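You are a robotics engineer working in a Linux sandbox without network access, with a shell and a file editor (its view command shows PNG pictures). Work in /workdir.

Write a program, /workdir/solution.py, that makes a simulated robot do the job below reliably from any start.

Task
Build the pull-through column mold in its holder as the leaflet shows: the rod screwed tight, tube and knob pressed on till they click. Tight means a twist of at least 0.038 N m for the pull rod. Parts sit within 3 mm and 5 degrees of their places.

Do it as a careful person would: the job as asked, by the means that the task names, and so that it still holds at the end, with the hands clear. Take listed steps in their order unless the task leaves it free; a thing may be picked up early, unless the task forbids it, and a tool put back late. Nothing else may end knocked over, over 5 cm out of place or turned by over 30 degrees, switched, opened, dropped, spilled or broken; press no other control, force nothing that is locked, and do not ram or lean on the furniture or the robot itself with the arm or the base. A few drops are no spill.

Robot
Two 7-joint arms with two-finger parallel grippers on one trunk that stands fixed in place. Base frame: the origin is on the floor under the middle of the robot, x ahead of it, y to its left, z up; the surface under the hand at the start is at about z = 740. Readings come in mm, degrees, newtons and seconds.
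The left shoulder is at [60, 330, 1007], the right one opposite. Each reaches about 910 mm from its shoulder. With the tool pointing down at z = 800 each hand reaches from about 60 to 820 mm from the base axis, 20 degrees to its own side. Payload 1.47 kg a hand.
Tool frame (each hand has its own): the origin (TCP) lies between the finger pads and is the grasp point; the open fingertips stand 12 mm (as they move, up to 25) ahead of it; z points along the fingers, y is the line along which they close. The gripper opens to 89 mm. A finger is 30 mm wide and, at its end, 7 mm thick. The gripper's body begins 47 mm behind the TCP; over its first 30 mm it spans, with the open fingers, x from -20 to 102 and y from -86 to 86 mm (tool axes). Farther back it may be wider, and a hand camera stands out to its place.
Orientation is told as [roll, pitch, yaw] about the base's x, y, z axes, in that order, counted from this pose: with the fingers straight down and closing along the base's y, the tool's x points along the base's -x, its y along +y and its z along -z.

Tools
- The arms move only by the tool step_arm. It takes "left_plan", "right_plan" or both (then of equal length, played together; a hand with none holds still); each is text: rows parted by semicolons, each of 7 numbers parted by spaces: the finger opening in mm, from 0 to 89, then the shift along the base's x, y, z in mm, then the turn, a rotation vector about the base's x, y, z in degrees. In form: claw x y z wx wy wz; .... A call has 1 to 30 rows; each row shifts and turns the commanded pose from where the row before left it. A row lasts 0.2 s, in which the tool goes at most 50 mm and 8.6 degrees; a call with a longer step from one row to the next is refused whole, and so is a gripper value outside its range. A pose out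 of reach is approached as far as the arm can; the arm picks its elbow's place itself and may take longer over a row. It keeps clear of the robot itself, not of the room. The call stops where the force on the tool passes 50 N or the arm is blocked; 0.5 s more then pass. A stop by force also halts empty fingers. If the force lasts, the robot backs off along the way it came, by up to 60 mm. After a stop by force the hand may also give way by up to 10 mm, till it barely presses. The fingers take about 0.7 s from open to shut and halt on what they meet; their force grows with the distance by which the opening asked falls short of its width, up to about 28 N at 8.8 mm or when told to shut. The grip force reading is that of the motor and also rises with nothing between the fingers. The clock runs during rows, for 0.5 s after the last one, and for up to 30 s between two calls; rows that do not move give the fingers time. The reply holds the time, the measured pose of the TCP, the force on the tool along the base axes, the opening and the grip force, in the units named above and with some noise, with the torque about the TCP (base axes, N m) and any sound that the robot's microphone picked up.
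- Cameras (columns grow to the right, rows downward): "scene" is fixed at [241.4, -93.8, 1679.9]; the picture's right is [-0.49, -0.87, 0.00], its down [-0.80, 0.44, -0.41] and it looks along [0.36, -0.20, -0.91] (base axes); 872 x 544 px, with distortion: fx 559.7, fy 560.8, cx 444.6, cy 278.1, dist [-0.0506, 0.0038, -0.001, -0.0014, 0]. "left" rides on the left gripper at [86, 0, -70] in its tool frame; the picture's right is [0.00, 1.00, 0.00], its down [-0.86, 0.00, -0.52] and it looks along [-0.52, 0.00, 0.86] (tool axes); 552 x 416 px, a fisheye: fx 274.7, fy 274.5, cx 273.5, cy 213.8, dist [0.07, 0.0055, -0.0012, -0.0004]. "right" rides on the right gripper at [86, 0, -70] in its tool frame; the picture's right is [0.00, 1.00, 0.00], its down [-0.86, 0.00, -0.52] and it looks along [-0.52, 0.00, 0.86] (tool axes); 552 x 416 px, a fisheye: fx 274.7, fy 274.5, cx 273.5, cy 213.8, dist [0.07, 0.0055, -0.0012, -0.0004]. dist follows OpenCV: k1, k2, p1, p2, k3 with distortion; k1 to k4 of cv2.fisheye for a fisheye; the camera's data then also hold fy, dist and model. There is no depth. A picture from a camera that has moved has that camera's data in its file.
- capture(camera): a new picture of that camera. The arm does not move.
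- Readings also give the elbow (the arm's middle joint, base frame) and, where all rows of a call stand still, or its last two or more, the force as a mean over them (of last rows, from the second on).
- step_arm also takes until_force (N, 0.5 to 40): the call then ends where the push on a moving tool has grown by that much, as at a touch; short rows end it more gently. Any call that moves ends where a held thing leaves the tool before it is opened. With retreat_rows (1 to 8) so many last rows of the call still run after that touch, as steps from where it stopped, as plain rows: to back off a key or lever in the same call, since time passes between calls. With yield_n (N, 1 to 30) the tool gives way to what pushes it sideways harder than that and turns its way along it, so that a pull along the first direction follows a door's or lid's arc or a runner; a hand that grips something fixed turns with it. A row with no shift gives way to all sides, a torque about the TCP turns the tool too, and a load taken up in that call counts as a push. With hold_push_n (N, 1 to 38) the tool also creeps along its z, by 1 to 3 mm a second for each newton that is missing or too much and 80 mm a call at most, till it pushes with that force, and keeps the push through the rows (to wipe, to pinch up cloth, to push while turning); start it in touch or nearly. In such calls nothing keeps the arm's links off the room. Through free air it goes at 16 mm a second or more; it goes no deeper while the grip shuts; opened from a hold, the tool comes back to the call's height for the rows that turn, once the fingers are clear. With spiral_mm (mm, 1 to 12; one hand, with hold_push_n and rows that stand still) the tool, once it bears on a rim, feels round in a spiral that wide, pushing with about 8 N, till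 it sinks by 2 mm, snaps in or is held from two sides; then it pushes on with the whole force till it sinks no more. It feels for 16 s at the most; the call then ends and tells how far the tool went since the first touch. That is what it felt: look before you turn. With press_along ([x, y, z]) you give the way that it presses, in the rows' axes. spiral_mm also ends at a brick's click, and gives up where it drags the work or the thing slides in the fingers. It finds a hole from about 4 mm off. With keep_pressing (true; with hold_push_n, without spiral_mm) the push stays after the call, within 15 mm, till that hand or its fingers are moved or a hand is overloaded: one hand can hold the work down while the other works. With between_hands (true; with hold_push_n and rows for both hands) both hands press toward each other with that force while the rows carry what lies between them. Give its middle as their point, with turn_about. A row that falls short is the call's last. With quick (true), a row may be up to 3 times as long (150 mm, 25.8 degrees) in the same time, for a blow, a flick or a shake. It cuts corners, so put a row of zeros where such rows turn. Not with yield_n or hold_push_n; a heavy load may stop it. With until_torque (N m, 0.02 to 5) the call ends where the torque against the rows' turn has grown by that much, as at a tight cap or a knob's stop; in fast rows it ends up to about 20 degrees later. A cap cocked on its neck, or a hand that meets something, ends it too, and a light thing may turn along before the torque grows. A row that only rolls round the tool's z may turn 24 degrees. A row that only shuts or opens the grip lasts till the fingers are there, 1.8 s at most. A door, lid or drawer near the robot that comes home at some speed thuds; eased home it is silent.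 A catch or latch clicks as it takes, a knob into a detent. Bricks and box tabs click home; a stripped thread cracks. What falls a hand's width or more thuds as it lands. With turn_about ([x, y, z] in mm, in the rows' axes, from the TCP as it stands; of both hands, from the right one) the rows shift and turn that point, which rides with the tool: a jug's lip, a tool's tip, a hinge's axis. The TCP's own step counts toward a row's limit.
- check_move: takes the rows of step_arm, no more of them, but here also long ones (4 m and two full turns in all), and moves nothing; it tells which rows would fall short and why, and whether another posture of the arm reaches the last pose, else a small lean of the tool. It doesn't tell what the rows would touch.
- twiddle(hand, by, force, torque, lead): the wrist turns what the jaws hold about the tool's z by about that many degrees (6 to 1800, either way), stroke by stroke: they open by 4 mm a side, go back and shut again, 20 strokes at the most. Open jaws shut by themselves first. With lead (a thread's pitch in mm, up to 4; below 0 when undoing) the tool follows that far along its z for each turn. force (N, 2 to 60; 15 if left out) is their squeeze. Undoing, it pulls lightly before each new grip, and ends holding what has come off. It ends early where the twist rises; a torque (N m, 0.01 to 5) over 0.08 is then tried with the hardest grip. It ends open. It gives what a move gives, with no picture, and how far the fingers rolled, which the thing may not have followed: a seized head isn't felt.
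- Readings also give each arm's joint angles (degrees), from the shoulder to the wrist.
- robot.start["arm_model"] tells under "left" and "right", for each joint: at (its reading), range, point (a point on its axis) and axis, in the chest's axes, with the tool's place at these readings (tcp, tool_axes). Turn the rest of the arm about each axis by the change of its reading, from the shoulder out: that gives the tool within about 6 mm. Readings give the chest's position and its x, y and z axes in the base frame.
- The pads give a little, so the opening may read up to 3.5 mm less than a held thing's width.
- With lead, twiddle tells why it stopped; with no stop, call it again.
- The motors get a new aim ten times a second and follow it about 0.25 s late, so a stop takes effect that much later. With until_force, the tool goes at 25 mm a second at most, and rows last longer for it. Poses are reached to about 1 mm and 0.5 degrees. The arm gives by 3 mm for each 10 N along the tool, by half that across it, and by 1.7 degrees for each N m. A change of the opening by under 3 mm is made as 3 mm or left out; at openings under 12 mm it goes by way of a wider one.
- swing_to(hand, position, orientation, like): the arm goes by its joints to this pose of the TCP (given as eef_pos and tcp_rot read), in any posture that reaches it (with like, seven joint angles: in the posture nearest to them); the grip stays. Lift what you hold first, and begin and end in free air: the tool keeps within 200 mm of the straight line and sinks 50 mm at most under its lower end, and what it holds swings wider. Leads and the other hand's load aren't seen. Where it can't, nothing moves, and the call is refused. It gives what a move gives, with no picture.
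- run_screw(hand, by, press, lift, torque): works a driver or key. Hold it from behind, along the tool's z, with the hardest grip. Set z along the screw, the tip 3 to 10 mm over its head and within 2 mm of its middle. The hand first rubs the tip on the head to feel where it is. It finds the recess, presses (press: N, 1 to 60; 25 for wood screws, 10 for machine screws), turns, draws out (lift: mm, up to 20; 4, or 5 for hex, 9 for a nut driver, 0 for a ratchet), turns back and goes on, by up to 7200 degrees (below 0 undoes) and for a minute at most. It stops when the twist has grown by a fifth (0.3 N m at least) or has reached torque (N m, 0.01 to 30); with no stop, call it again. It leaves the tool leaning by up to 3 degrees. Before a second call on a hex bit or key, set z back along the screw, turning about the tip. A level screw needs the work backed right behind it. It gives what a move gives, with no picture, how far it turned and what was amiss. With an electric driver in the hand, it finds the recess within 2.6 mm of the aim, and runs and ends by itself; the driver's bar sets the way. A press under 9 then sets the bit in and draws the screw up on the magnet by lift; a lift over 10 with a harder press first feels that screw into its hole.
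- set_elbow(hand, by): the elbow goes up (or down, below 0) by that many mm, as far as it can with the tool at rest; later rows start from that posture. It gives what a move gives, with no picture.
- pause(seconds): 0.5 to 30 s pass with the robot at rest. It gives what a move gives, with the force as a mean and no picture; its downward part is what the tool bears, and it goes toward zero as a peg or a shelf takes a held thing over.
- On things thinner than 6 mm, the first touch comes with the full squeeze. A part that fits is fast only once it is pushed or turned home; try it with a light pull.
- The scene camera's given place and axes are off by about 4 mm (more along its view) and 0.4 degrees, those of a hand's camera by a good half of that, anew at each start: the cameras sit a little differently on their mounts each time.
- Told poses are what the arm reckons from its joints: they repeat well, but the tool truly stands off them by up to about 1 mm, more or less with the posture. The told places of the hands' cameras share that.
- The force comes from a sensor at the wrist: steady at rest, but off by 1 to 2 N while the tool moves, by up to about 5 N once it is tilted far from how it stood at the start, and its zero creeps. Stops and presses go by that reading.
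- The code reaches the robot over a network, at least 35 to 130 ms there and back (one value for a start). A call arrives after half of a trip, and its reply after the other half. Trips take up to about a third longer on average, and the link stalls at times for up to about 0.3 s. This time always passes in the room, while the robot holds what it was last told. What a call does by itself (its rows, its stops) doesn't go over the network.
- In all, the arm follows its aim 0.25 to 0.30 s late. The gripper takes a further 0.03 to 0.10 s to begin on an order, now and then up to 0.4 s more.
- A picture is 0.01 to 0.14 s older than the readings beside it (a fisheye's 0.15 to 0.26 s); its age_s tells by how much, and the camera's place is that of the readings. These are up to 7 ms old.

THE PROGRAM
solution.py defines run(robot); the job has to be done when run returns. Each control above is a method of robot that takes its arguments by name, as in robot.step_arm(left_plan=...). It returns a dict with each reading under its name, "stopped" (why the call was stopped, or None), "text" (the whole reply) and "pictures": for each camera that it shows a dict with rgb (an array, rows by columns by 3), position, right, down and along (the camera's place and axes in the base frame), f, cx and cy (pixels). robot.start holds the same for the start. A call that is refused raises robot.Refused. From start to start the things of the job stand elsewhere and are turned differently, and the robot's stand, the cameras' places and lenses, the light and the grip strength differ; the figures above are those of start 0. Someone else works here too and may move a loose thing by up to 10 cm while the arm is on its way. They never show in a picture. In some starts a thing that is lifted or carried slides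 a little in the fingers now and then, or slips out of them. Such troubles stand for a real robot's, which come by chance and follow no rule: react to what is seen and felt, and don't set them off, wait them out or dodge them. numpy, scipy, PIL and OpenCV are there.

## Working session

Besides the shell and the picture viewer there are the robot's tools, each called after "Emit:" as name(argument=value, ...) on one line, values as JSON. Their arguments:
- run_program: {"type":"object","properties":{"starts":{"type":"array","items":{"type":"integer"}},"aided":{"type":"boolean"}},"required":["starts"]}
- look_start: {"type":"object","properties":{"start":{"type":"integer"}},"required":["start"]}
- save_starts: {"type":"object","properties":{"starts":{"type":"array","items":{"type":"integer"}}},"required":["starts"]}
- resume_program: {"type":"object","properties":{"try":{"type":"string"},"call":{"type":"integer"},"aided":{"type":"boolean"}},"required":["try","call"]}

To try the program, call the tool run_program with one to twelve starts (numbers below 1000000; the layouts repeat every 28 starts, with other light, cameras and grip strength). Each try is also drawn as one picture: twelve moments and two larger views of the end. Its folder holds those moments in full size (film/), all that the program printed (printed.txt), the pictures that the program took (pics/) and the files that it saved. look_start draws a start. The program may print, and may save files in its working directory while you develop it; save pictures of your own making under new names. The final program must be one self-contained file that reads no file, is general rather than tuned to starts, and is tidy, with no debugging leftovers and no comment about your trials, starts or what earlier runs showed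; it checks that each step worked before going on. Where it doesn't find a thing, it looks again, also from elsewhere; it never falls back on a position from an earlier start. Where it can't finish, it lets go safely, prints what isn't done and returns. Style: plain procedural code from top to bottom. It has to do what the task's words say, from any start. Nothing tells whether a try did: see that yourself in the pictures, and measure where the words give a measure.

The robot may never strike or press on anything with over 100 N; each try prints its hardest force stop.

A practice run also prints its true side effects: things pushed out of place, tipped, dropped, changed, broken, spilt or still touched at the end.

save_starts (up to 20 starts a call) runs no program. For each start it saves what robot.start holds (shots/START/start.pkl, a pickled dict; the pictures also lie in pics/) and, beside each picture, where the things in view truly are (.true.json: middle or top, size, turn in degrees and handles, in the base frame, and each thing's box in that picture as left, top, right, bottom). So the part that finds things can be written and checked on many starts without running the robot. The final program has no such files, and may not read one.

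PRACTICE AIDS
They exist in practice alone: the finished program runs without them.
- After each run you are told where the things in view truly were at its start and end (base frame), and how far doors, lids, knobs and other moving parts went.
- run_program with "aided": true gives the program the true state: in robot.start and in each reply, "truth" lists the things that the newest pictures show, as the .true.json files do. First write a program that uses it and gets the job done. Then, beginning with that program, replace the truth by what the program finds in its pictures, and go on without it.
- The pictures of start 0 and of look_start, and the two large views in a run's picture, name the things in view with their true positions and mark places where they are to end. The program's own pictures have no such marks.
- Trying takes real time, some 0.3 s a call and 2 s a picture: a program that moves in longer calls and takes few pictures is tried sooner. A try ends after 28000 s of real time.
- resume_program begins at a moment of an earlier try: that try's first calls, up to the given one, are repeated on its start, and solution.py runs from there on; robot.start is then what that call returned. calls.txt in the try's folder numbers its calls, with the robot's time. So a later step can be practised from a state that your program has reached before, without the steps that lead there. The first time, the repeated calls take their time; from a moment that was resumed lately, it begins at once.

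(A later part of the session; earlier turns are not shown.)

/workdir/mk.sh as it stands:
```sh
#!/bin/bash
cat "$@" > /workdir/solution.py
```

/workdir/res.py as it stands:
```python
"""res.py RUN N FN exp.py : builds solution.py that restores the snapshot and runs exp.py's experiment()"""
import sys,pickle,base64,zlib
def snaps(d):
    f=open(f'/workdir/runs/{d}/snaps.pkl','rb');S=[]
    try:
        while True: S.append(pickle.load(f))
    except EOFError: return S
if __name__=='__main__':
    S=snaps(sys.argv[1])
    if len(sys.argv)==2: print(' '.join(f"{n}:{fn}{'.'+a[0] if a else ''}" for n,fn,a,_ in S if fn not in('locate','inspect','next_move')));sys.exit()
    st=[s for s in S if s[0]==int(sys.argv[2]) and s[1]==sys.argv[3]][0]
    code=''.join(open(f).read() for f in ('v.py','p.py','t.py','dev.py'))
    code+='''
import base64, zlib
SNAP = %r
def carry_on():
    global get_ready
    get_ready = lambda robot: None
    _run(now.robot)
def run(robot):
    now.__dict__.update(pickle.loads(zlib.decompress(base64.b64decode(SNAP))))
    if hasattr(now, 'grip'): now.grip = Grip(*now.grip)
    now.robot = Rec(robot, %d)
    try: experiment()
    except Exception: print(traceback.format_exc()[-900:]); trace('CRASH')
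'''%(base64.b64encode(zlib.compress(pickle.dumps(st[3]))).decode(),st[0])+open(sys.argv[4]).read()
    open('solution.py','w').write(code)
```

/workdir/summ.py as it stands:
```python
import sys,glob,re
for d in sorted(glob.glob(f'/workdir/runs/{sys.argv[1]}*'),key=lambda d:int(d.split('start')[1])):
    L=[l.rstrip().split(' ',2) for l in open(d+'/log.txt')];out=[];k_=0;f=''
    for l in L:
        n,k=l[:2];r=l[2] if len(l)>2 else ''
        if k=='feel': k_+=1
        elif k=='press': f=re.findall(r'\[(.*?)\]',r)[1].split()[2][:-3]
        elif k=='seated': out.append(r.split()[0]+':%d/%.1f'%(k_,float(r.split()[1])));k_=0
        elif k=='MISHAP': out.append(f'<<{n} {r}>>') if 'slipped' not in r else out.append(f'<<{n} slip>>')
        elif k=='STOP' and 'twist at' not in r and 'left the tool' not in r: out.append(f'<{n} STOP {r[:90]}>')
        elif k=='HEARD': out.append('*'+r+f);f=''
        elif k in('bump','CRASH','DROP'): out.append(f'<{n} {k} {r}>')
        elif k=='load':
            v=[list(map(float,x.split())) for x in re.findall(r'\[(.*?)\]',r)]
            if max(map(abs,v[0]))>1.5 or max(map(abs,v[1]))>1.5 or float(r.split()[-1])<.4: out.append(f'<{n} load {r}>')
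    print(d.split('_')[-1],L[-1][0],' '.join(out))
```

```bash
cd /workdir && sed -n 303,366p v.py && ./mk.sh v.py p.py t.py dev.py && python -c "import ast;ast.parse(open('solution.py').read())" && ls runs | tail -3
```

```text
    good = clear * (np.abs(miss) < 0.9)
    np.add.at(lengths, owner, np.c_[good, 1 - good] * length[:, None])
    return numbers, lengths


def fit(name, pose, views, leeway, axes=np.eye(4), others=None, reaches=(6, 4, 2, 1.5, 1.5)):
    """Fit a thing's pose to pictures, with leeway along and about some axes through its middle.

    Returns the pose, the share of its edges that fit, and their length less half of those that do not,
    counted in lengths of its outline.
    """
    pivot = axes.copy()
    pivot[:3, 3] = middle_of(name, pose)
    cameras = [to_camera(view) for view in views]
    others = {other: where for other, where in (now.poses if others is None else others).items() if other != name}

    def moved(numbers):
        return pivot @ frame(numbers[:3], numbers[3:]) @ inv(pivot) @ pose

    numbers, lengths = align([(view, name, others) for view in views],
                             lambda numbers: np.array(cameras) @ moved(numbers), leeway, reaches)
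    pose = moved(numbers)
    good, bad = lengths.sum(0)
    rim = sum(cv2.arcLength(outline(pixels(view, apply(pose, MODEL[name]["corners"]))), True)
              for view, length in zip(views, lengths) if length.any())
    return pose, good / (good + bad + 1), (good - bad / 2) / (rim + 1)


def edge_nearness(view):
    """For each pixel and each of eight directions: how near a picture shows an edge that runs that way."""
    slopes = np.array([cv2.Sobel(view["image"], cv2.CV_32F, 1 - axis, axis) for axis in (0, 1)])
    right, down = np.take_along_axis(slopes, norm(slopes, axis=0).argmax(-1)[None, ..., None], -1)[..., 0]
    edges = cv2.Canny(np.int16(right), np.int16(down), 12, 24, L2gradient=True) > 0
    ways = [np.abs(np.sin(np.arctan2(down, right) - way * np.pi / 8)) > 0.92 for way in range(8)]
    return np.stack([np.exp(-(ndimage.distance_transform_edt(~(edges & way)) / 1.8) ** 2) for way in ways], -1)


def overlap(name, pose, views, shifts, on_table=False):
    """For each shift of a thing: how far the pictures show its colour inside its outline and not around it."""
    model = MODEL[name]
    coloured = 30 if name == "block" else 0  # the block's sides mirror the table
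    surface, corners = (points[points[:, 2] >= coloured] for points in (model["surface"], model["corners"]))
    surface, corners = apply(pose, surface[::len(surface) // 70 + 1]), apply(pose, corners)
    middle = middle_of(name, pose)
    sums = np.zeros((4, len(shifts)))
    for view in views:
        inside, rim = pixels(view, surface), outline(pixels(view, corners))
        run = np.r_[0, np.cumsum(norm(np.roll(rim, -1, 0) - rim, axis=1))]
        rim = np.array([np.interp(np.arange(32) / 32 * run[-1], run, [*axis, axis[0]]) for axis in rim.T]).T
        outward = unit(np.roll(rim, -1, 0) - np.roll(rim, 1, 0))[:, ::-1] * (1, -1)
        moves = (pixels(view, middle + shifts) - pixels(view, middle))[:, None]
        for row, places in ((0, inside + unit(rim.mean(0) - inside) + moves), (2, rim + 2.5 * outward + moves)):
            free, value = value_at(view["free"], places), value_at(view[COLOUR[name]], places)
            if row and on_table:
                value = 0.7 * value + 0.3 * (1 - value_at(view["table"], places))
            sums[row:row + 2] += (free * value).mean(1), free.mean(1)
    return sums[0] / (sums[1] + 0.1) - (sums[2] + 0.05) / (sums[3] + 0.1)


def rod_ends(pose, view, shifts):
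    """For each shift of the rod, which has no colour of its own: how clearly a picture shows both its ends over the cup."""
    near_side = 2.5 * unit(inv(to_camera(view) @ pose)[:3, 3] * (1, 1, 0))

    def along(image, heights, side):
027_start24
027_start25
027_start26
```

Emit:
run_program(starts=[18,19,22,23,27,28])

```text
start 18: the program ran to its end; ended at 679 s after 318 calls; force stops 0; side effects: none; picture: runs/028_start18/film.png
truly, at the start (base frame, mm): foot cup middle [453.0, -224.0, 752.0], turned 124.0 degrees; pattern screen middle [679.0, -196.0, 750.0], turned -80.0 degrees; guide lid middle [419.0, -417.0, 748.0], turned 157.0 degrees; pouring cone middle [598.0, -518.0, 762.0], turned 172.0 degrees; pull rod middle [670.0, -336.0, 821.0], turned 64.0 degrees; square tube middle [648.0, -92.0, 765.0], turned -80.0 degrees; pull knob middle [520.0, -470.0, 751.0], turned 83.0 degrees; bottle cap middle [543.0, 30.0, 755.0], turned 90.0 degrees; dripper middle [483.0, 60.0, 752.0], turned 90.0 degrees; dripper middle [483.0, 120.0, 752.0], turned 90.0 degrees; bottle cap middle [608.0, 30.0, 755.0], turned 90.0 degrees; dripper middle [483.0, 180.0, 752.0], turned 90.0 degrees; bottle cap middle [673.0, 30.0, 755.0], turned 90.0 degrees; parts block middle [656.0, -365.0, 755.0], turned -116.0 degrees
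truly, at the end (base frame, mm): foot cup middle [589.0, -280.0, 762.0], turned 90.0 degrees; pattern screen middle [589.0, -280.0, 765.0], turned -89.0 degrees; guide lid middle [588.0, -279.0, 861.0], turned 180.0 degrees; pouring cone middle [589.0, -280.0, 877.0], turned 165.0 degrees; pull rod middle [589.0, -280.0, 843.0], turned 66.0 degrees; square tube middle [589.0, -280.0, 809.0], turned 90.0 degrees; pull knob middle [589.0, -280.0, 921.0], turned 83.0 degrees; parts block middle [656.0, -365.0, 755.0], turned -116.0 degrees; rosemary scent bottle middle [498.0, 395.0, 788.0], turned -87.0 degrees; column mold leaflet middle [882.0, -280.0, 873.0], turned -90.0 degrees; spearmint scent bottle middle [588.0, 415.0, 788.0], turned -86.0 degrees; dripper middle [483.0, 180.0, 752.0], turned 90.0 degrees; bottle cap middle [608.0, 30.0, 755.0], turned 90.0 degrees; bottle cap middle [543.0, 30.0, 755.0], turned 90.0 degrees; notched rail middle [473.0, 605.0, 750.0], turned -90.0 degrees; bottle cap middle [673.0, 30.0, 755.0], turned 90.0 degrees
Mishap: the tube has slipped from the fingers.
The column mold is built.

start 19: the program ran to its end; ended at 693 s after 318 calls; force stops 0; side effects: none; picture: runs/028_start19/film.png
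truly, at the start (base frame, mm): foot cup middle [505.0, -47.0, 752.0], turned 153.0 degrees; pattern screen middle [699.0, -485.0, 750.0], turned -57.0 degrees; guide lid middle [446.0, -416.0, 748.0], turned -39.0 degrees; pouring cone middle [684.0, -144.0, 762.0], turned 59.0 degrees; pull rod middle [596.0, -400.0, 821.0], turned 66.0 degrees; square tube middle [410.0, -151.0, 765.0], turned -130.0 degrees; pull knob middle [673.0, -317.0, 751.0], turned -42.0 degrees; parts block middle [583.0, -430.0, 755.0], turned -114.0 degrees; dripper middle [483.0, 60.0, 752.0], turned 90.0 degrees; bottle cap middle [543.0, 30.0, 755.0], turned 90.0 degrees; dripper middle [483.0, 120.0, 752.0], turned 90.0 degrees; bottle cap middle [608.0, 30.0, 755.0], turned 90.0 degrees; dripper middle [483.0, 180.0, 752.0], turned 90.0 degrees; bottle cap middle [673.0, 30.0, 755.0], turned 90.0 degrees
truly, at the end (base frame, mm): 
Mishap: the lid has slipped from the fingers.
Mishap: the lid has slipped from the fingers.
Mishap: the lid has slipped from the fingers.
Mishap: the lid has slipped from the fingers.
Mishap: the hand did not get where it should.
Mishap: the hand did not get where it should.
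Mishap: the hand did not get where it should.
Not in place: lid, cone, knob

start 22: the program ran to its end; ended at 694 s after 336 calls; force stops 0; side effects: none; picture: runs/028_start22/film.png
truly, at the start (base frame, mm): foot cup middle [424.0, -317.0, 752.0], turned 82.0 degrees; pattern screen middle [646.0, -142.0, 750.0], turned -68.0 degrees; guide lid middle [503.0, -453.0, 748.0], turned -37.0 degrees; pouring cone middle [696.0, -462.0, 762.0], turned -135.0 degrees; pull rod middle [646.0, -426.0, 821.0], turned 70.0 degrees; square tube middle [484.0, -56.0, 765.0], turned -89.0 degrees; pull knob middle [460.0, -530.0, 751.0], turned 78.0 degrees; dripper middle [483.0, 60.0, 752.0], turned 90.0 degrees; bottle cap middle [543.0, 30.0, 755.0], turned 90.0 degrees; dripper middle [483.0, 120.0, 752.0], turned 90.0 degrees; bottle cap middle [608.0, 30.0, 755.0], turned 90.0 degrees; dripper middle [483.0, 180.0, 752.0], turned 90.0 degrees; parts block middle [635.0, -456.0, 755.0], turned -110.0 degrees; bottle cap middle [673.0, 30.0, 755.0], turned 90.0 degrees
truly, at the end (base frame, mm): foot cup middle [588.0, -280.0, 762.0], turned 90.0 degrees; pattern screen middle [589.0, -280.0, 765.0], turned -89.0 degrees; guide lid middle [588.0, -280.0, 861.0], turned 0.0 degrees; pouring cone middle [589.0, -280.0, 877.0], turned -107.0 degrees; pull rod middle [589.0, -280.0, 843.0], turned 71.0 degrees; square tube middle [588.0, -280.0, 809.0], turned 90.0 degrees; pull knob middle [589.0, -280.0, 921.0], turned 80.0 degrees; parts block middle [635.0, -456.0, 755.0], turned -110.0 degrees; rosemary scent bottle middle [498.0, 395.0, 788.0], turned -87.0 degrees; column mold leaflet middle [883.0, -256.0, 873.0], turned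 -90.0 degrees; spearmint scent bottle middle [588.0, 415.0, 788.0], turned -86.0 degrees; dripper middle [483.0, 180.0, 752.0], turned 90.0 degrees; bottle cap middle [608.0, 30.0, 755.0], turned 90.0 degrees; bottle cap middle [543.0, 30.0, 755.0], turned 90.0 degrees; notched rail middle [473.0, 605.0, 750.0], turned -90.0 degrees; bottle cap middle [673.0, 30.0, 755.0], turned 90.0 degrees
Mishap: the lid has slipped from the fingers.
The column mold is built.

start 23: the program ran to its end; ended at 878 s after 429 calls; force stops 0; side effects: sb cap0 was pushed out of place; picture: runs/028_start23/film.png
truly, at the start (base frame, mm): foot cup middle [653.0, -274.0, 752.0], turned 82.0 degrees; pattern screen middle [549.0, -191.0, 750.0], turned 166.0 degrees; guide lid middle [436.0, -334.0, 748.0], turned 154.0 degrees; pouring cone middle [525.0, -315.0, 762.0], turned 109.0 degrees; pull rod middle [573.0, -534.0, 821.0], turned 112.0 degrees; square tube middle [707.0, -376.0, 765.0], turned -178.0 degrees; pull knob middle [488.0, -423.0, 751.0], turned 10.0 degrees; dripper middle [483.0, -40.0, 752.0], turned 90.0 degrees; dripper middle [483.0, 20.0, 752.0], turned 90.0 degrees; bottle cap middle [543.0, -70.0, 755.0], turned 90.0 degrees; dripper middle [483.0, 80.0, 752.0], turned 90.0 degrees; bottle cap middle [608.0, -70.0, 755.0], turned 90.0 degrees; bottle cap middle [673.0, -70.0, 755.0], turned 90.0 degrees; parts block middle [585.0, -563.0, 755.0], turned -68.0 degrees; rosemary scent bottle middle [498.0, 295.0, 788.0], turned -87.0 degrees
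truly, at the end (base frame, mm): foot cup middle [589.0, -379.0, 762.0], turned 90.0 degrees; pattern screen middle [589.0, -379.0, 765.0], turned -180.0 degrees; guide lid middle [588.0, -379.0, 861.0], turned -180.0 degrees; pouring cone middle [588.0, -378.0, 877.0], turned 113.0 degrees; pull rod middle [589.0, -379.0, 843.0], turned 108.0 degrees; square tube middle [589.0, -379.0, 809.0], turned -90.0 degrees; pull knob middle [589.0, -379.0, 921.0], turned 25.0 degrees; parts block middle [585.0, -563.0, 755.0], turned -68.0 degrees; rosemary scent bottle middle [498.0, 295.0, 788.0], turned -87.0 degrees; column mold leaflet middle [882.0, -380.0, 873.0], turned -90.0 degrees; notched rail middle [473.0, 505.0, 750.0], turned -90.0 degrees; spearmint scent bottle middle [588.0, 315.0, 788.0], turned -86.0 degrees; notched rail middle [525.0, 505.0, 750.0], turned -90.0 degrees; bottle cap middle [608.0, -70.0, 755.0], turned 90.0 degrees; bottle cap middle [673.0, -70.0, 755.0], turned 90.0 degrees; light slat middle [498.0, 628.0, 749.0], turned 0.0 degrees
Mishap: the tube is no longer where it was.
Mishap: the fingers met something on their way to the tube.
Mishap: the lid has slipped from the fingers.
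Mishap: the lid has slipped from the fingers.
The column mold is built.

start 27: the program ran to its end; ended at 618 s after 286 calls; force stops 0; side effects: none; picture: runs/028_start27/film.png
truly, at the start (base frame, mm): foot cup middle [443.0, -238.0, 752.0], turned 150.0 degrees; pattern screen middle [685.0, -180.0, 750.0], turned -13.0 degrees; guide lid middle [728.0, -294.0, 748.0], turned 8.0 degrees; pouring cone middle [504.0, -335.0, 762.0], turned 26.0 degrees; pull rod middle [665.0, -364.0, 821.0], turned 75.0 degrees; square tube middle [390.0, -132.0, 765.0], turned 28.0 degrees; pull knob middle [408.0, -370.0, 751.0], turned -145.0 degrees; bottle cap middle [543.0, 30.0, 755.0], turned 90.0 degrees; dripper middle [483.0, 60.0, 752.0], turned 90.0 degrees; bottle cap middle [608.0, 30.0, 755.0], turned 90.0 degrees; dripper middle [483.0, 120.0, 752.0], turned 90.0 degrees; bottle cap middle [673.0, 30.0, 755.0], turned 90.0 degrees; dripper middle [483.0, 180.0, 752.0], turned 90.0 degrees
truly, at the end (base frame, mm): foot cup middle [588.0, -280.0, 762.0], turned 180.0 degrees; pattern screen middle [588.0, -280.0, 765.0], turned 1.0 degrees; guide lid middle [588.0, -280.0, 861.0], turned 0.0 degrees; pouring cone middle [589.0, -280.0, 877.0], turned 29.0 degrees; pull rod middle [589.0, -280.0, 843.0], turned 76.0 degrees; square tube middle [588.0, -280.0, 809.0], turned -90.0 degrees; pull knob middle [589.0, -280.0, 921.0], turned -138.0 degrees; parts block middle [657.0, -395.0, 755.0], turned -104.0 degrees; rosemary scent bottle middle [498.0, 395.0, 788.0], turned -87.0 degrees; column mold leaflet middle [878.0, -342.0, 873.0], turned -92.0 degrees; spearmint scent bottle middle [588.0, 415.0, 788.0], turned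 -86.0 degrees; dripper middle [483.0, 180.0, 752.0], turned 90.0 degrees; bottle cap middle [608.0, 30.0, 755.0], turned 90.0 degrees; bottle cap middle [543.0, 30.0, 755.0], turned 90.0 degrees; notched rail middle [473.0, 605.0, 750.0], turned -90.0 degrees; bottle cap middle [673.0, 30.0, 755.0], turned 90.0 degrees
The column mold is built.

start 28: the program ran to its end; ended at 637 s after 300 calls; force stops 0; side effects: none; picture: runs/028_start28/film.png
truly, at the start (base frame, mm): foot cup middle [464.0, -239.0, 752.0], turned 70.0 degrees; pattern screen middle [739.0, -302.0, 750.0], turned 38.0 degrees; guide lid middle [616.0, -412.0, 748.0], turned 88.0 degrees; pouring cone middle [472.0, -429.0, 762.0], turned 146.0 degrees; pull rod middle [716.0, -413.0, 821.0], turned 72.0 degrees; square tube middle [669.0, -52.0, 765.0], turned -28.0 degrees; pull knob middle [706.0, -185.0, 751.0], turned 46.0 degrees; parts block middle [705.0, -443.0, 755.0], turned -108.0 degrees; dripper middle [533.0, 60.0, 752.0], turned 90.0 degrees; bottle cap middle [593.0, 30.0, 755.0], turned 90.0 degrees; dripper middle [533.0, 120.0, 752.0], turned 90.0 degrees; dripper middle [533.0, 180.0, 752.0], turned 90.0 degrees; bottle cap middle [658.0, 30.0, 755.0], turned 90.0 degrees
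truly, at the end (base frame, mm): foot cup middle [639.0, -280.0, 762.0], turned 90.0 degrees; guide lid middle [638.0, -279.0, 861.0], turned 90.0 degrees; pouring cone middle [639.0, -280.0, 877.0], turned 149.0 degrees; pull rod middle [639.0, -279.0, 843.0], turned 73.0 degrees; square tube middle [639.0, -280.0, 809.0], turned 90.0 degrees; pull knob middle [639.0, -279.0, 921.0], turned 40.0 degrees; parts block middle [705.0, -443.0, 755.0], turned -108.0 degrees; column mold leaflet middle [916.0, -283.0, 873.0], turned -92.0 degrees; rosemary scent bottle middle [548.0, 395.0, 788.0], turned -87.0 degrees; spearmint scent bottle middle [638.0, 415.0, 788.0], turned -86.0 degrees; bottle cap middle [658.0, 30.0, 755.0], turned 90.0 degrees; bottle cap middle [593.0, 30.0, 755.0], turned 90.0 degrees; bottle cap middle [723.0, 30.0, 755.0], turned 90.0 degrees; dripper middle [533.0, 180.0, 752.0], turned 90.0 degrees; notched rail middle [523.0, 605.0, 750.0], turned -90.0 degrees
The column mold is built.
```

```bash
cd /workdir && python summ.py 028 && grep -v route runs/028_start19/log.txt | awk '$1>=170' | cut -c1-230 | grep -v "stock \(cone\|knob\|block\)"
```

```text
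start18 317 cup:3/-0.5 screen:3/-0.2 rod:1/-0.4 *thud <<141 slip>> <171 load tube [0.01 0.30 3.32] [0.01 -1.42 0.05] 0.89> <176 load tube [3.62 0.06 3.38] [-0.03 2.39 0.03] 0.81> tube:1/0.7 *snap16 lid:1/-0.5 <258 load cone [1.84 0.06 -2.77] [-0.01 -0.06 -0.00] 0.78> cone:4/-0.4 knob:1/0.4 *snap14
start19 317 cup:2/-0.7 screen:2/0.1 rod:1/-0.3 tube:4/-2.2 *snap28 <<196 slip>> <<223 slip>> *thud30 <<251 slip>> <<279 slip>> <<293 the hand did not get where it should>> <<305 the hand did not get where it should>> <<317 the hand did not get where it should>>
start22 335 cup:1/-0.8 screen:1/-0.1 rod:1/-0.6 <134 load tube [-0.19 0.21 3.82] [0.01 -0.33 0.02] 0.95> tube:14/-0.2 *snap24 *thud25 <<215 slip>> lid:1/-0.8 cone:1/0.1 knob:1/-0.1 *snap19
start23 428 <46 load cup [-0.67 -0.07 4.13] [-0.04 -0.38 0.04] 0.61> cup:1/-2.0 screen:2/-0.3 rod:1/-0.3 <<163 the tube is no longer where it was>> <189 bump [3.85 -1.93 -33.60] [1.00 -0.70 0.20]> <<190 the fingers met something on their way to the tube>> <220 load tube [-5.13 -0.30 5.88] [-0.03 -1.65 -0.05] 0.97> tube:4/-0.4 *snap29 *thud32 <<278 slip>> *thud <<306 slip>> lid:1/-0.7 cone:2/-0.3 knob:1/-0.3 *snap12
start27 285 cup:2/-0.6 screen:2/0.2 rod:1/-0.2 tube:1/-1.2 *snap29 lid:1/0.0 cone:1/0.3 knob:1/0.4 *snap22
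start28 299 cup:1/-0.9 screen:3/0.2 rod:2/0.0 tube:7/-0.1 *snap25 lid:1/-0.6 cone:1/0.1 knob:1/0.3 *snap15
170 press tube [0.40 0.40 -0.60 -0.00 -0.00 -0.28] [-0.30 -0.60 8.30] 44.80 
171 press tube [0.60 0.90 -0.90 0.20 0.21 -0.07] [-2.50 0.30 10.80] 44.40 
172 press tube [0.20 1.00 -1.00 0.20 -0.07 -0.07] [-1.40 1.20 12.70] 44.80 
173 press tube [0.60 0.70 -1.30 0.10 -0.00 -0.14] [-2.30 1.50 15.10] 45.60 
174 press tube [0.10 0.70 -1.60 0.10 -0.00 -0.14] [-3.00 1.00 19.70] 46.30 
175 press tube [0.10 0.50 -0.50 0.10 0.14 -0.28] [-2.50 1.10 22.30] 42.40 
176 press tube [0.00 0.60 -0.60 0.10 0.14 -0.42] [-2.40 0.80 23.80] 42.40 
177 press tube [0.40 0.40 -0.70 0.00 0.14 -0.00] [-2.20 0.90 26.00] 42.80 
178 press tube [0.80 1.00 -1.00 0.00 0.00 0.00] [-3.20 0.80 28.90] 43.30 
179 HEARD snap
179 press tube [-0.10 0.60 -2.10 0.10 0.14 -0.14] [-2.70 1.20 30.50] 43.50 snap
180 STOP stopped in row 5 (right hand): the held thing left the tool; the commanded pose is now the measured one
188 near_seat tube [1.94 -1.18 -1.88] [-0.58 -0.90 -0.73] (0.86 0.37) 1.25 [0.61]
188 plan lid 1.32 ([445.14 -414.70 770.68 140.74 -0.00 0.00] 64 [587.61 -279.55 883.66 179.67 0.00 -0.00] 64 [0.00 0.00 31.58])
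191 locate lid [-0.23 -0.38 0.00] [-0.08 0.05 0.11] 0.98 1.47 [0.84]
195 gripped lid 50.00 28.00 [0.10 0.10 -0.40] [0.39 0.12 0.02]
196 STOP stopped in row 5 (right hand): the held thing left the tool; the commanded pose is now the measured one
196 MISHAP the lid has slipped from the fingers
215 near_seat lid [-0.25 -0.18 -2.41] [-0.68 0.97 0.05] (0.40 0.37) 0.12 [-0.01]
215 stock lid (1.94 1.88 0.69) ([445.04 -415.25 747.10] 0.00 53.00)
215 plan lid 1.32 ([445.04 -415.25 770.68 143.00 -0.00 0.00] 64 [587.61 -279.55 883.66 179.67 0.00 -0.00] 64 [0.00 0.00 31.58])
218 locate lid [0.19 -0.35 -0.08] [-0.04 -0.07 0.23] 1.00 1.50 [0.82]
222 gripped lid 50.00 27.80 [0.10 0.10 0.10] [0.78 0.52 0.00]
223 STOP stopped in row 8 (right hand): the held thing left the tool; the commanded pose is now the measured one
223 MISHAP the lid has slipped from the fingers
242 near_seat lid [1.45 0.13 3.38] [0.30 0.32 0.16] (0.56 0.58) 0.42 [-0.01]
242 stock lid (2.04 1.85 0.87) ([441.06 -419.98 747.10] 0.00 53.11)
242 plan lid 1.33 ([441.06 -419.98 770.68 143.11 -0.00 0.00] 64 [587.61 -279.55 883.66 179.67 0.00 -0.00] 64 [0.00 0.00 31.58])
245 locate lid [0.59 -0.05 -0.12] [-0.21 -0.29 0.10] 0.98 1.46 [0.82]
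249 gripped lid 50.00 27.50 [0.10 -0.20 -0.20] [0.58 -0.12 0.15]
251 STOP stopped in row 5 (right hand): the held thing left the tool; the commanded pose is now the measured one
251 HEARD thud
251 MISHAP the lid has slipped from the fingers
270 near_seat lid [-0.19 -0.13 -1.44] [0.36 0.55 0.24] (0.59 0.45) 0.48 [-0.03]
270 stock lid (2.23 0.88 0.85) ([514.97 -335.07 747.10] 180.00 47.85)
270 plan lid inf None
270 plan lid inf None
270 plan lid inf None
270 plan lid inf None
270 plan lid inf None
270 plan lid inf None
270 plan lid inf None
270 plan lid inf None
270 plan lid inf None
270 plan lid inf None
270 plan lid inf None
270 plan lid inf None
270 plan lid inf None
270 plan lid inf None
270 plan lid inf None
270 plan lid 16.69 ([510.14 -336.38 768.90 195.13 11.74 -43.44] 64 [508.46 -112.46 768.90 135.00 -31.82 -31.82] 64 [-5.00 0.00 -13.80])
273 locate lid [0.81 -0.72 0.18] [-0.16 0.01 -0.40] 0.76 1.59 [0.78]
277 gripped lid 50.00 27.70 [0.40 0.30 -0.30] [3.83 0.54 3.86]
279 MISHAP the lid has slipped from the fingers
293 MISHAP the hand did not get where it should
305 MISHAP the hand did not get where it should
317 MISHAP the hand did not get where it should
```

View /workdir/runs/028_start19/film.png

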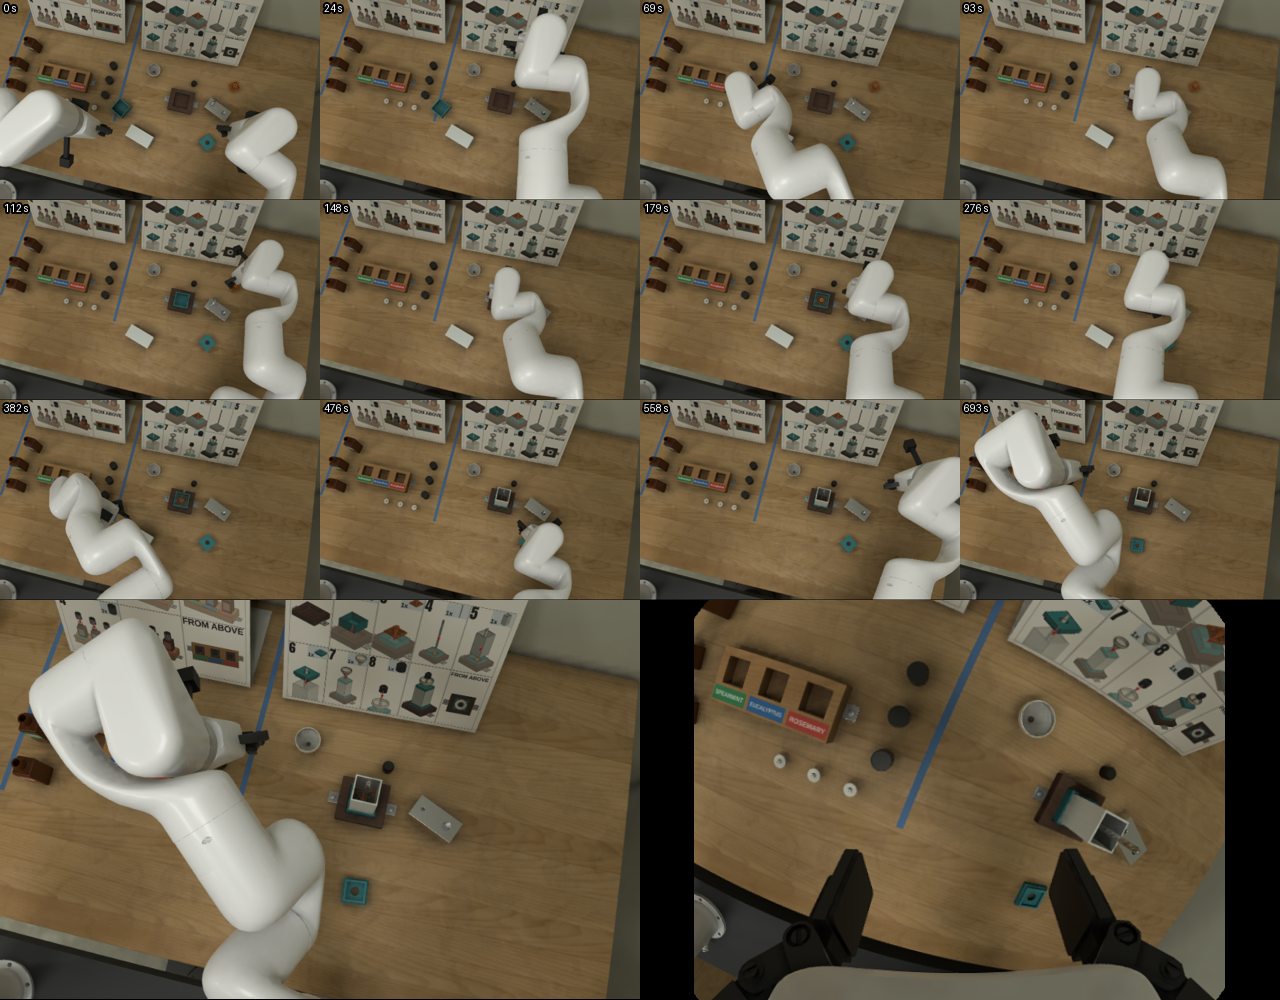

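```bash
cd /workdir && grep -h "slipped" runs/0{20,21,22,23,25,27,28}*/log.txt 2>/dev/null | awk '{print $4}' | sort | uniq -c; grep "slipped" runs/0{20,21,22,23,25,27,28}*/log.txt 2>/dev/null; cat n2.py; python n2.py 028_start19 194 197;  python n2.py 028_start19 276 294
```

```text
      1 knob
     15 lid
      1 tube
runs/020_start4/log.txt:204 MISHAP the lid has slipped from the fingers
runs/020_start4/log.txt:232 MISHAP the lid has slipped from the fingers
runs/020_start4/log.txt:401 MISHAP the lid has slipped from the fingers
runs/021_start3/log.txt:189 MISHAP the lid has slipped from the fingers
runs/021_start3/log.txt:358 MISHAP the lid has slipped from the fingers
runs/021_start3/log.txt:480 MISHAP the knob has slipped from the fingers
runs/027_start25/log.txt:189 MISHAP the lid has slipped from the fingers
runs/027_start26/log.txt:195 MISHAP the lid has slipped from the fingers
runs/027_start26/log.txt:276 MISHAP the lid has slipped from the fingers
runs/028_start18/log.txt:141 MISHAP the tube has slipped from the fingers
runs/028_start19/log.txt:196 MISHAP the lid has slipped from the fingers
runs/028_start19/log.txt:223 MISHAP the lid has slipped from the fingers
runs/028_start19/log.txt:251 MISHAP the lid has slipped from the fingers
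runs/028_start19/log.txt:279 MISHAP the lid has slipped from the fingers
runs/028_start22/log.txt:215 MISHAP the lid has slipped from the fingers
runs/028_start23/log.txt:278 MISHAP the lid has slipped from the fingers
runs/028_start23/log.txt:306 MISHAP the lid has slipped from the fingers
from rep import *
d=sys.argv[1];R=records(d)
for n in range(int(sys.argv[2]),int(sys.argv[3])+1):
    k,kw,r=R[n]
    rows=kw.get('right_plan','');tot=np.array([list(map(float,x.split())) for x in rows.split(';')]).sum(0)[1:] if rows else ''
    print(n,k,len(rows.split(';')),fmt(tot),kw.get('until_force',''),'t',r.get('time_s'),r.get('right_eef_pos'),r.get('right_contact_force'),r.get('right_opening'),r.get('right_grip_force'),(r.get('stopped') or '')[:100])
194 step_arm 11 [0.08 -0.14 -54.84 0.03 0.03 0.01] 4 t 482.1 [444.7, -414.7, 770.5] [0.1, 0.2, -0.5] 64.0 0.1 
195 step_arm 1 [0.00 0.00 0.00 0.00 0.00 0.00]  t 483.9 [444.7, -414.7, 770.7] [0.1, 0.1, -0.4] 50.0 28.0 
196 step_arm 10 [0.00 0.00 45.00 0.00 0.00 0.00] 15 t 485.1 [444.7, -414.5, 789.6] [-0.1, 0.0, 0.0] 22.8 3.1 stopped in row 5 (right hand): the held thing left the tool; the commanded pose is now the measured 
197 step_arm 1 [0.00 0.00 0.00 0.00 0.00 0.00]  t 486.8 [444.8, -414.6, 789.8] [-0.1, 0.2, -0.3] 88.8 0.0 
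276 step_arm 12 [37.67 9.84 -39.00 -0.06 0.02 -0.01] 4 t 635.1 [510.5, -336.5, 769.0] [0.3, 0.2, -0.4] 64.0 0.0 
277 step_arm 1 [0.00 0.00 0.00 0.00 0.00 0.00]  t 636.9 [510.4, -336.6, 769.1] [0.4, 0.3, -0.3] 50.0 27.7 
278 step_arm 10 [0.00 0.00 45.00 0.00 0.00 0.00] 15 t 639.5 [510.2, -337.4, 814.7] [0.2, 0.0, -1.3] 50.0 27.4 
279 step_arm 17 [-2.15 225.23 -10.31 -3.78 0.83 -59.58]  t 644.4 [403.0, -304.7, 814.8] [0.8, 0.5, -1.1] 42.8 28.1 
280 step_arm 1 [0.00 0.00 0.00 0.00 0.00 0.00]  t 645.6 [403.1, -304.7, 814.9] [1.0, 0.3, -0.9] 88.8 0.1 
281 step_arm 17 [-28.53 -448.22 235.19 13.69 29.15 42.99]  t 648.5 [388.6, -523.4, 1048.8] [0.3, -0.3, 0.1] 88.8 0.1 
282 step_arm 5 [91.40 -36.60 -9.70 -13.02 8.83 -21.12]  t 650.1 [479.1, -560.3, 1040.1] [0.7, 0.9, -0.8] 88.8 0.0 
283 pause 1   t 651.2 [479.0, -560.2, 1040.0] [0.5, 0.4, -0.7] 88.8 0.0 
284 capture 1   t None None None None None 
285 step_arm 8 [0.23 230.08 -0.25 0.07 -0.05 0.02]  t 653.5 [479.8, -329.7, 1039.7] [0.2, 0.5, -0.4] 88.8 0.1 
286 pause 1   t 654.5 [479.8, -330.1, 1039.7] [0.4, 0.5, -0.4] 88.8 0.0 
287 capture 1   t None None None None None 
288 step_arm 8 [0.05 229.93 -0.15 0.10 -0.02 0.02]  t 656.8 [480.0, -100.6, 1039.9] [0.5, 0.5, -0.7] 88.8 0.0 
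289 pause 1   t 657.9 [479.6, -100.7, 1039.9] [0.4, 0.7, -0.8] 88.8 0.0 
290 capture 1   t None None None None None 
291 step_arm 7 [210.00 0.15 -0.20 0.03 -0.03 0.01]  t 659.6 [577.9, -100.4, 1039.9] [0.3, 0.4, -0.3] 88.8 0.1 
292 step_arm 3 [112.10 0.40 -0.80 -0.19 -0.10 0.05]  t 660.4 [579.2, -101.0, 1038.8] [0.7, 0.0, -0.5] 88.8 0.1 
293 step_arm 3 [110.80 1.00 0.30 -0.19 0.00 0.05]  t 661.2 [581.0, -100.8, 1038.9] [0.2, 0.0, -0.2] 88.8 0.1 
294 step_arm 13 [-101.00 -459.19 0.20 -0.29 0.49 0.02]  t 665.4 [480.2, -559.2, 1039.1] [0.4, 0.4, -0.5] 88.8 0.0 
```

```bash
cd /workdir && grep -v route runs/028_start23/log.txt | awk '$1>=140 && $1<=230' | cut -c1-230 | grep -v "stock \(cone\|knob\|block\|lid\)"; cat rep.py off.py
```

```text
160 near_seat tube [-0.73 0.50 13.73] [0.10 0.19 0.09] (0.23 0.25) -0.20 [0.03]
160 stock tube (1.90 1.66 0.58) ([539.54 -184.68 765.99] 90.00 -45.06)
160 plan tube 3.32 ([503.76 -148.81 773.30 134.94 -42.47 -42.38] 64 [588.51 -386.69 861.65 89.98 30.00 -0.01] 64 [-7.31 0.00 100.66])
163 locate tube [0.18 1.01 -0.04] [0.07 -0.10 1.94] 0.21 -0.29 [-0.29]
163 MISHAP the tube is no longer where it was
181 near_seat tube [-0.51 0.29 13.56] [-0.29 0.40 0.17] (0.24 0.26) -0.19 [0.04]
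181 stock tube (1.88 1.75 0.60) ([571.81 -145.16 765.99] 90.00 -42.99)
181 plan tube 2.64 ([550.89 -125.66 769.80 137.01 -40.91 -43.89] 64 [588.51 -383.19 839.59 89.98 30.00 -0.01] 64 [-3.81 0.00 78.60])
185 locate tube [0.84 -0.55 -0.80] [-0.04 -0.30 0.07] 0.75 1.03 [0.82]
189 bump [3.85 -1.93 -33.60] [1.00 -0.70 0.20]
190 MISHAP the fingers met something on their way to the tube
209 near_seat tube [0.18 -0.47 13.44] [0.13 0.10 -0.07] (0.19 0.25) -0.22 [-0.05]
209 stock tube (1.84 1.37 0.50) ([571.82 -145.46 765.99] 90.00 -43.04)
209 plan tube 3.50 ([551.80 -126.77 771.38 136.96 -30.71 -32.89] 64 [588.51 -384.77 838.38 89.98 45.00 -0.01] 64 [-5.39 0.00 77.39])
212 locate tube [0.31 -0.16 -0.79] [-0.05 -0.01 0.10] 0.84 0.86 [0.83]
216 gripped tube 50.00 27.50 [0.70 -0.10 -0.50] [-3.99 0.49 4.39]
220 slid? tube 25.14 219.96 [-3.73 0.00 4.63] [-1.39 0.00]
220 load tube [-5.13 -0.30 5.88] [-0.03 -1.65 -0.05] 0.97
220 rim cup [0.00 -0.03 -0.00 -0.00 -0.00 -0.00 0.00 0.00 0.00 0.00 0.00] [0.97 0.00]
225 slid? tube 278.84 278.84 [0.00 0.00 0.00] [0.00 0.00]
225 load tube [0.07 -0.04 -0.02] [-0.03 -0.02 0.00] 0.98
225 rim cup [0.00 -0.01 -0.00 -0.00 -0.00 0.00 -0.02 -0.09 0.00 0.00 -0.02] [0.98 0.49]
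228 feel tube (0.00 0.00 0.00) (0.02 0.22 0.10 12.98) [-0.50 0.70 0.20]
230 feel tube (0.00 -0.60 0.00) (-0.07 -0.43 0.04 14.06) [-0.70 0.60 0.30]
"""offline access to a recorded run: state(run, n) restores what the program knew"""
from off import *
def records(d):
    R=[];f=open(f'/workdir/runs/{d}'+'/rec.pkl','rb')
    try:
        while True: R.append(pickle.load(f))
    except EOFError: return R
class End(BaseException): pass
class Fake:
    class Refused(Exception): pass
    def __init__(s,R,upto): s.R=R;s.start=R[0][2];s.n=0;s.upto=upto
    def __getattr__(s,k):
        def call(**kw):
            if s.n>=min(s.upto,len(s.R)-1): raise End('end')
            if s.R[s.n+1][0]!=k: raise End(f'diverged at {s.n+1}: {k} vs {s.R[s.n+1][0]}')
            s.n+=1;return s.R[s.n][2]
        return call
def replay(d,upto=10**6):
    try: run(Fake(records(d),upto))
    except End as e: print(e)
def view_at(R,n):
    note(R[n-1][2]);v=dict(R[n][2]['pictures']['right'],tool=now.tool,opening=now.opening);develop(v);return v
def zoom(v,poses,name,half=None):
    c=silhouette(v,name,poses[name]);return overlay(v,poses,c=(c.max(0)+c.min(0))/2,half=half or np.ptp(c,axis=0).max()*.65+10,others=poses)
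def detail(v,name,pose,c,half,others={},size=600):
    z=size/2/half;M=np.array([[z,0,size/2-z*c[0]],[0,z,size/2-z*c[1]]]);im=cv2.warpAffine(bright(v),M,(size,size),flags=cv2.INTER_CUBIC)
    P=to_camera(v)@pose;pt,al=edges_in_view(v,name,P,{k:w for k,w in others.items() if k!=name})
    if len(pt):
        f,ac,cl,ln=match_edges(v,apply(P,pt),al@P[:3,:3].T,1.5)
        for u,g,a,k in zip(project(v,apply(P,pt)),f,ac,cl):
            cv2.circle(im,tuple(np.round((M[:,:2]@u+M[:,2])*16).astype(int)),20,(0,255,0) if k>.5 and abs((u-g)@a)<.9 else (0,0,255) if k>.5 else (255,0,0),-1,cv2.LINE_AA,4)
    return im
from res import snaps
def restore(d,n,fn=None):
    st=[s for s in snaps(d) if s[0]==n and fn in (None,s[1])][0][3]
    now.__dict__.update(pickle.loads(pickle.dumps(st)))
    if hasattr(now,'grip'): now.grip=Grip(*now.grip)
def caps(R,a,b):
    n0=R[0][1].get('n',0);return [n for n in range(a,b+1) if 0<n-n0<len(R) and R[n-n0][0]=='capture']
def view_at(R,n):
    n-=R[0][1].get('n',0);note(R[n-1][2]);v=dict(R[n][2]['pictures']['right'],tool=now.tool,opening=now.opening);develop(v);return v

def truth_at(R,n):
    n-=R[0][1].get('n',0);T={}
    for k in range(max(n-18,0),n+1):
        t=R[k][2].get('truth')
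        for x in (t['things'] if isinstance(t,dict) else t or []): T[x['name']]=x
    return T
def stock(d,n,R=None):
    R=R or records(d);restore(d,n,'take_stock');C=caps(R,1,n);C=C if len(C)==9 else C[-6:]
    return [view_at(R,c) for c in C],truth_at(R,n)
def crop(v,p,half=60,size=400):
    c=pixels(v,np.array(p,float));z=size/2/half
    return cv2.warpAffine(bright(v),np.array([[z,0,size/2-z*c[0]],[0,z,size/2-z*c[1]]]),(size,size),flags=cv2.INTER_CUBIC)
import pickle,sys,time,glob,os
for _f in 'vpt': exec(compile(open(f'/workdir/{_f}.py').read(),_f+'.py','exec'))
np.set_printoptions(precision=2,suppress=True,linewidth=200)
def fmt(a):
    if isinstance(a,(float,np.floating)): return '%.2f'%a
    if isinstance(a,np.ndarray): return '['+' '.join('%.2f'%x for x in a.ravel())+']'
    if isinstance(a,(list,tuple)): return '('+' '.join(map(fmt,a))+')'
    return str(a)
SHOW=set()
def trace(*a):
    if a[0] in SHOW or 'all' in SHOW: print(getattr(getattr(now,'robot',None),'n',0),*map(fmt,a))
TN={'cup':'foot cup','lid':'guide lid','screen':'pattern screen','knob':'pull knob','tube':'square tube','cone':'pouring cone','block':'parts block','rod':'pull rod'}
def loadview(f):
    p=pickle.load(open(f,'rb'));T=np.eye(4);T[:3,:3]=p['tcp'][1];T[:3,3]=p['tcp'][0]
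    C=np.eye(4);C[:3,:3]=Rotation.from_matrix(np.array([p['right'],p['down'],p['along']]).T).as_matrix();C[:3,3]=p['position']
    p['tool']=T;p['cam']=C;p.setdefault('opening',88.8);return p
def setup(V,margin=12):
    now.mount=inv(V[0]['tool'])@V[0]['cam'];now.table=740;now.poses={};now.built=[];now.load=None
    now.wood=wood_colour(V)
    for v in V: develop(v,margin)
def truth(V):
    T={}
    for v in V:
        for t in (v['truth']['things'] if isinstance(v['truth'],dict) else v['truth']): T[t['name']]=t
    return T
def classes(v):
    im=sum(v[k][...,None]*np.array(c) for k,c in dict(teal=(255,255,0),orange=(0,128,255),brown=(0,0,200),black=(200,0,200),pale=(255,255,255),table=(0,110,0)).items())
    return np.clip(im*(.4+.6*v['free'][...,None]),0,255).astype(np.uint8)
def bright(v): return np.clip((np.maximum(v['image'],0)/230.)**.7*255,0,255).astype(np.uint8)[:,:,::-1].copy()
def overlay(v,poses,z=1,c=None,half=None,others=None):
    if c is None: M=np.array([[z,0,0],[0,z,0.]]);size=(int(552*z),int(416*z))
    else: z=200/half;M=np.array([[z,0,200-z*c[0]],[0,z,200-z*c[1]]]);size=(400,400)
    im=cv2.warpAffine(bright(v),M,size,flags=cv2.INTER_CUBIC)
    for n,T in (poses.items() if isinstance(poses,dict) else poses):
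        P=to_camera(v)@T;pt,_=edges_in_view(v,n,P,{k:w for k,w in (others if others is not None else now.poses).items() if k!=n})
        for u in project(v,apply(P,pt)): cv2.circle(im,tuple(np.round((M[:,:2]@u+M[:,2])*16).astype(int)),10,(0,0,255),-1,cv2.LINE_AA,4)
    return im
def sheet(ims,f='/workdir/w/a.png',n=3):
    ims=list(ims)
    while len(ims)%n: ims.append(ims[0]*0)
    cv2.imwrite(f,np.vstack([np.hstack(ims[k:k+n]) for k in range(0,len(ims),n)]))
def topmap(z=1.4):
    im=np.zeros((*FLOOR_SHAPE,3),np.uint8);im[now.open_floor]=(0,70,0)
    C=now.clutter[np.argsort(now.clutter[:,2])];im[((C[:,0]-160)//4).astype(int),((C[:,1]+900)//4).astype(int)]=cv2.applyColorMap(np.clip((C[:,2]-740)*2,0,255).astype(np.uint8)[None],cv2.COLORMAP_JET)[0]
    C=surfaces(now.poses);im[((C[:,0]-160)//4).astype(int),((C[:,1]+900)//4).astype(int)]=160
    return cv2.resize(im[::-1,::-1],None,fx=z,fy=z)
```

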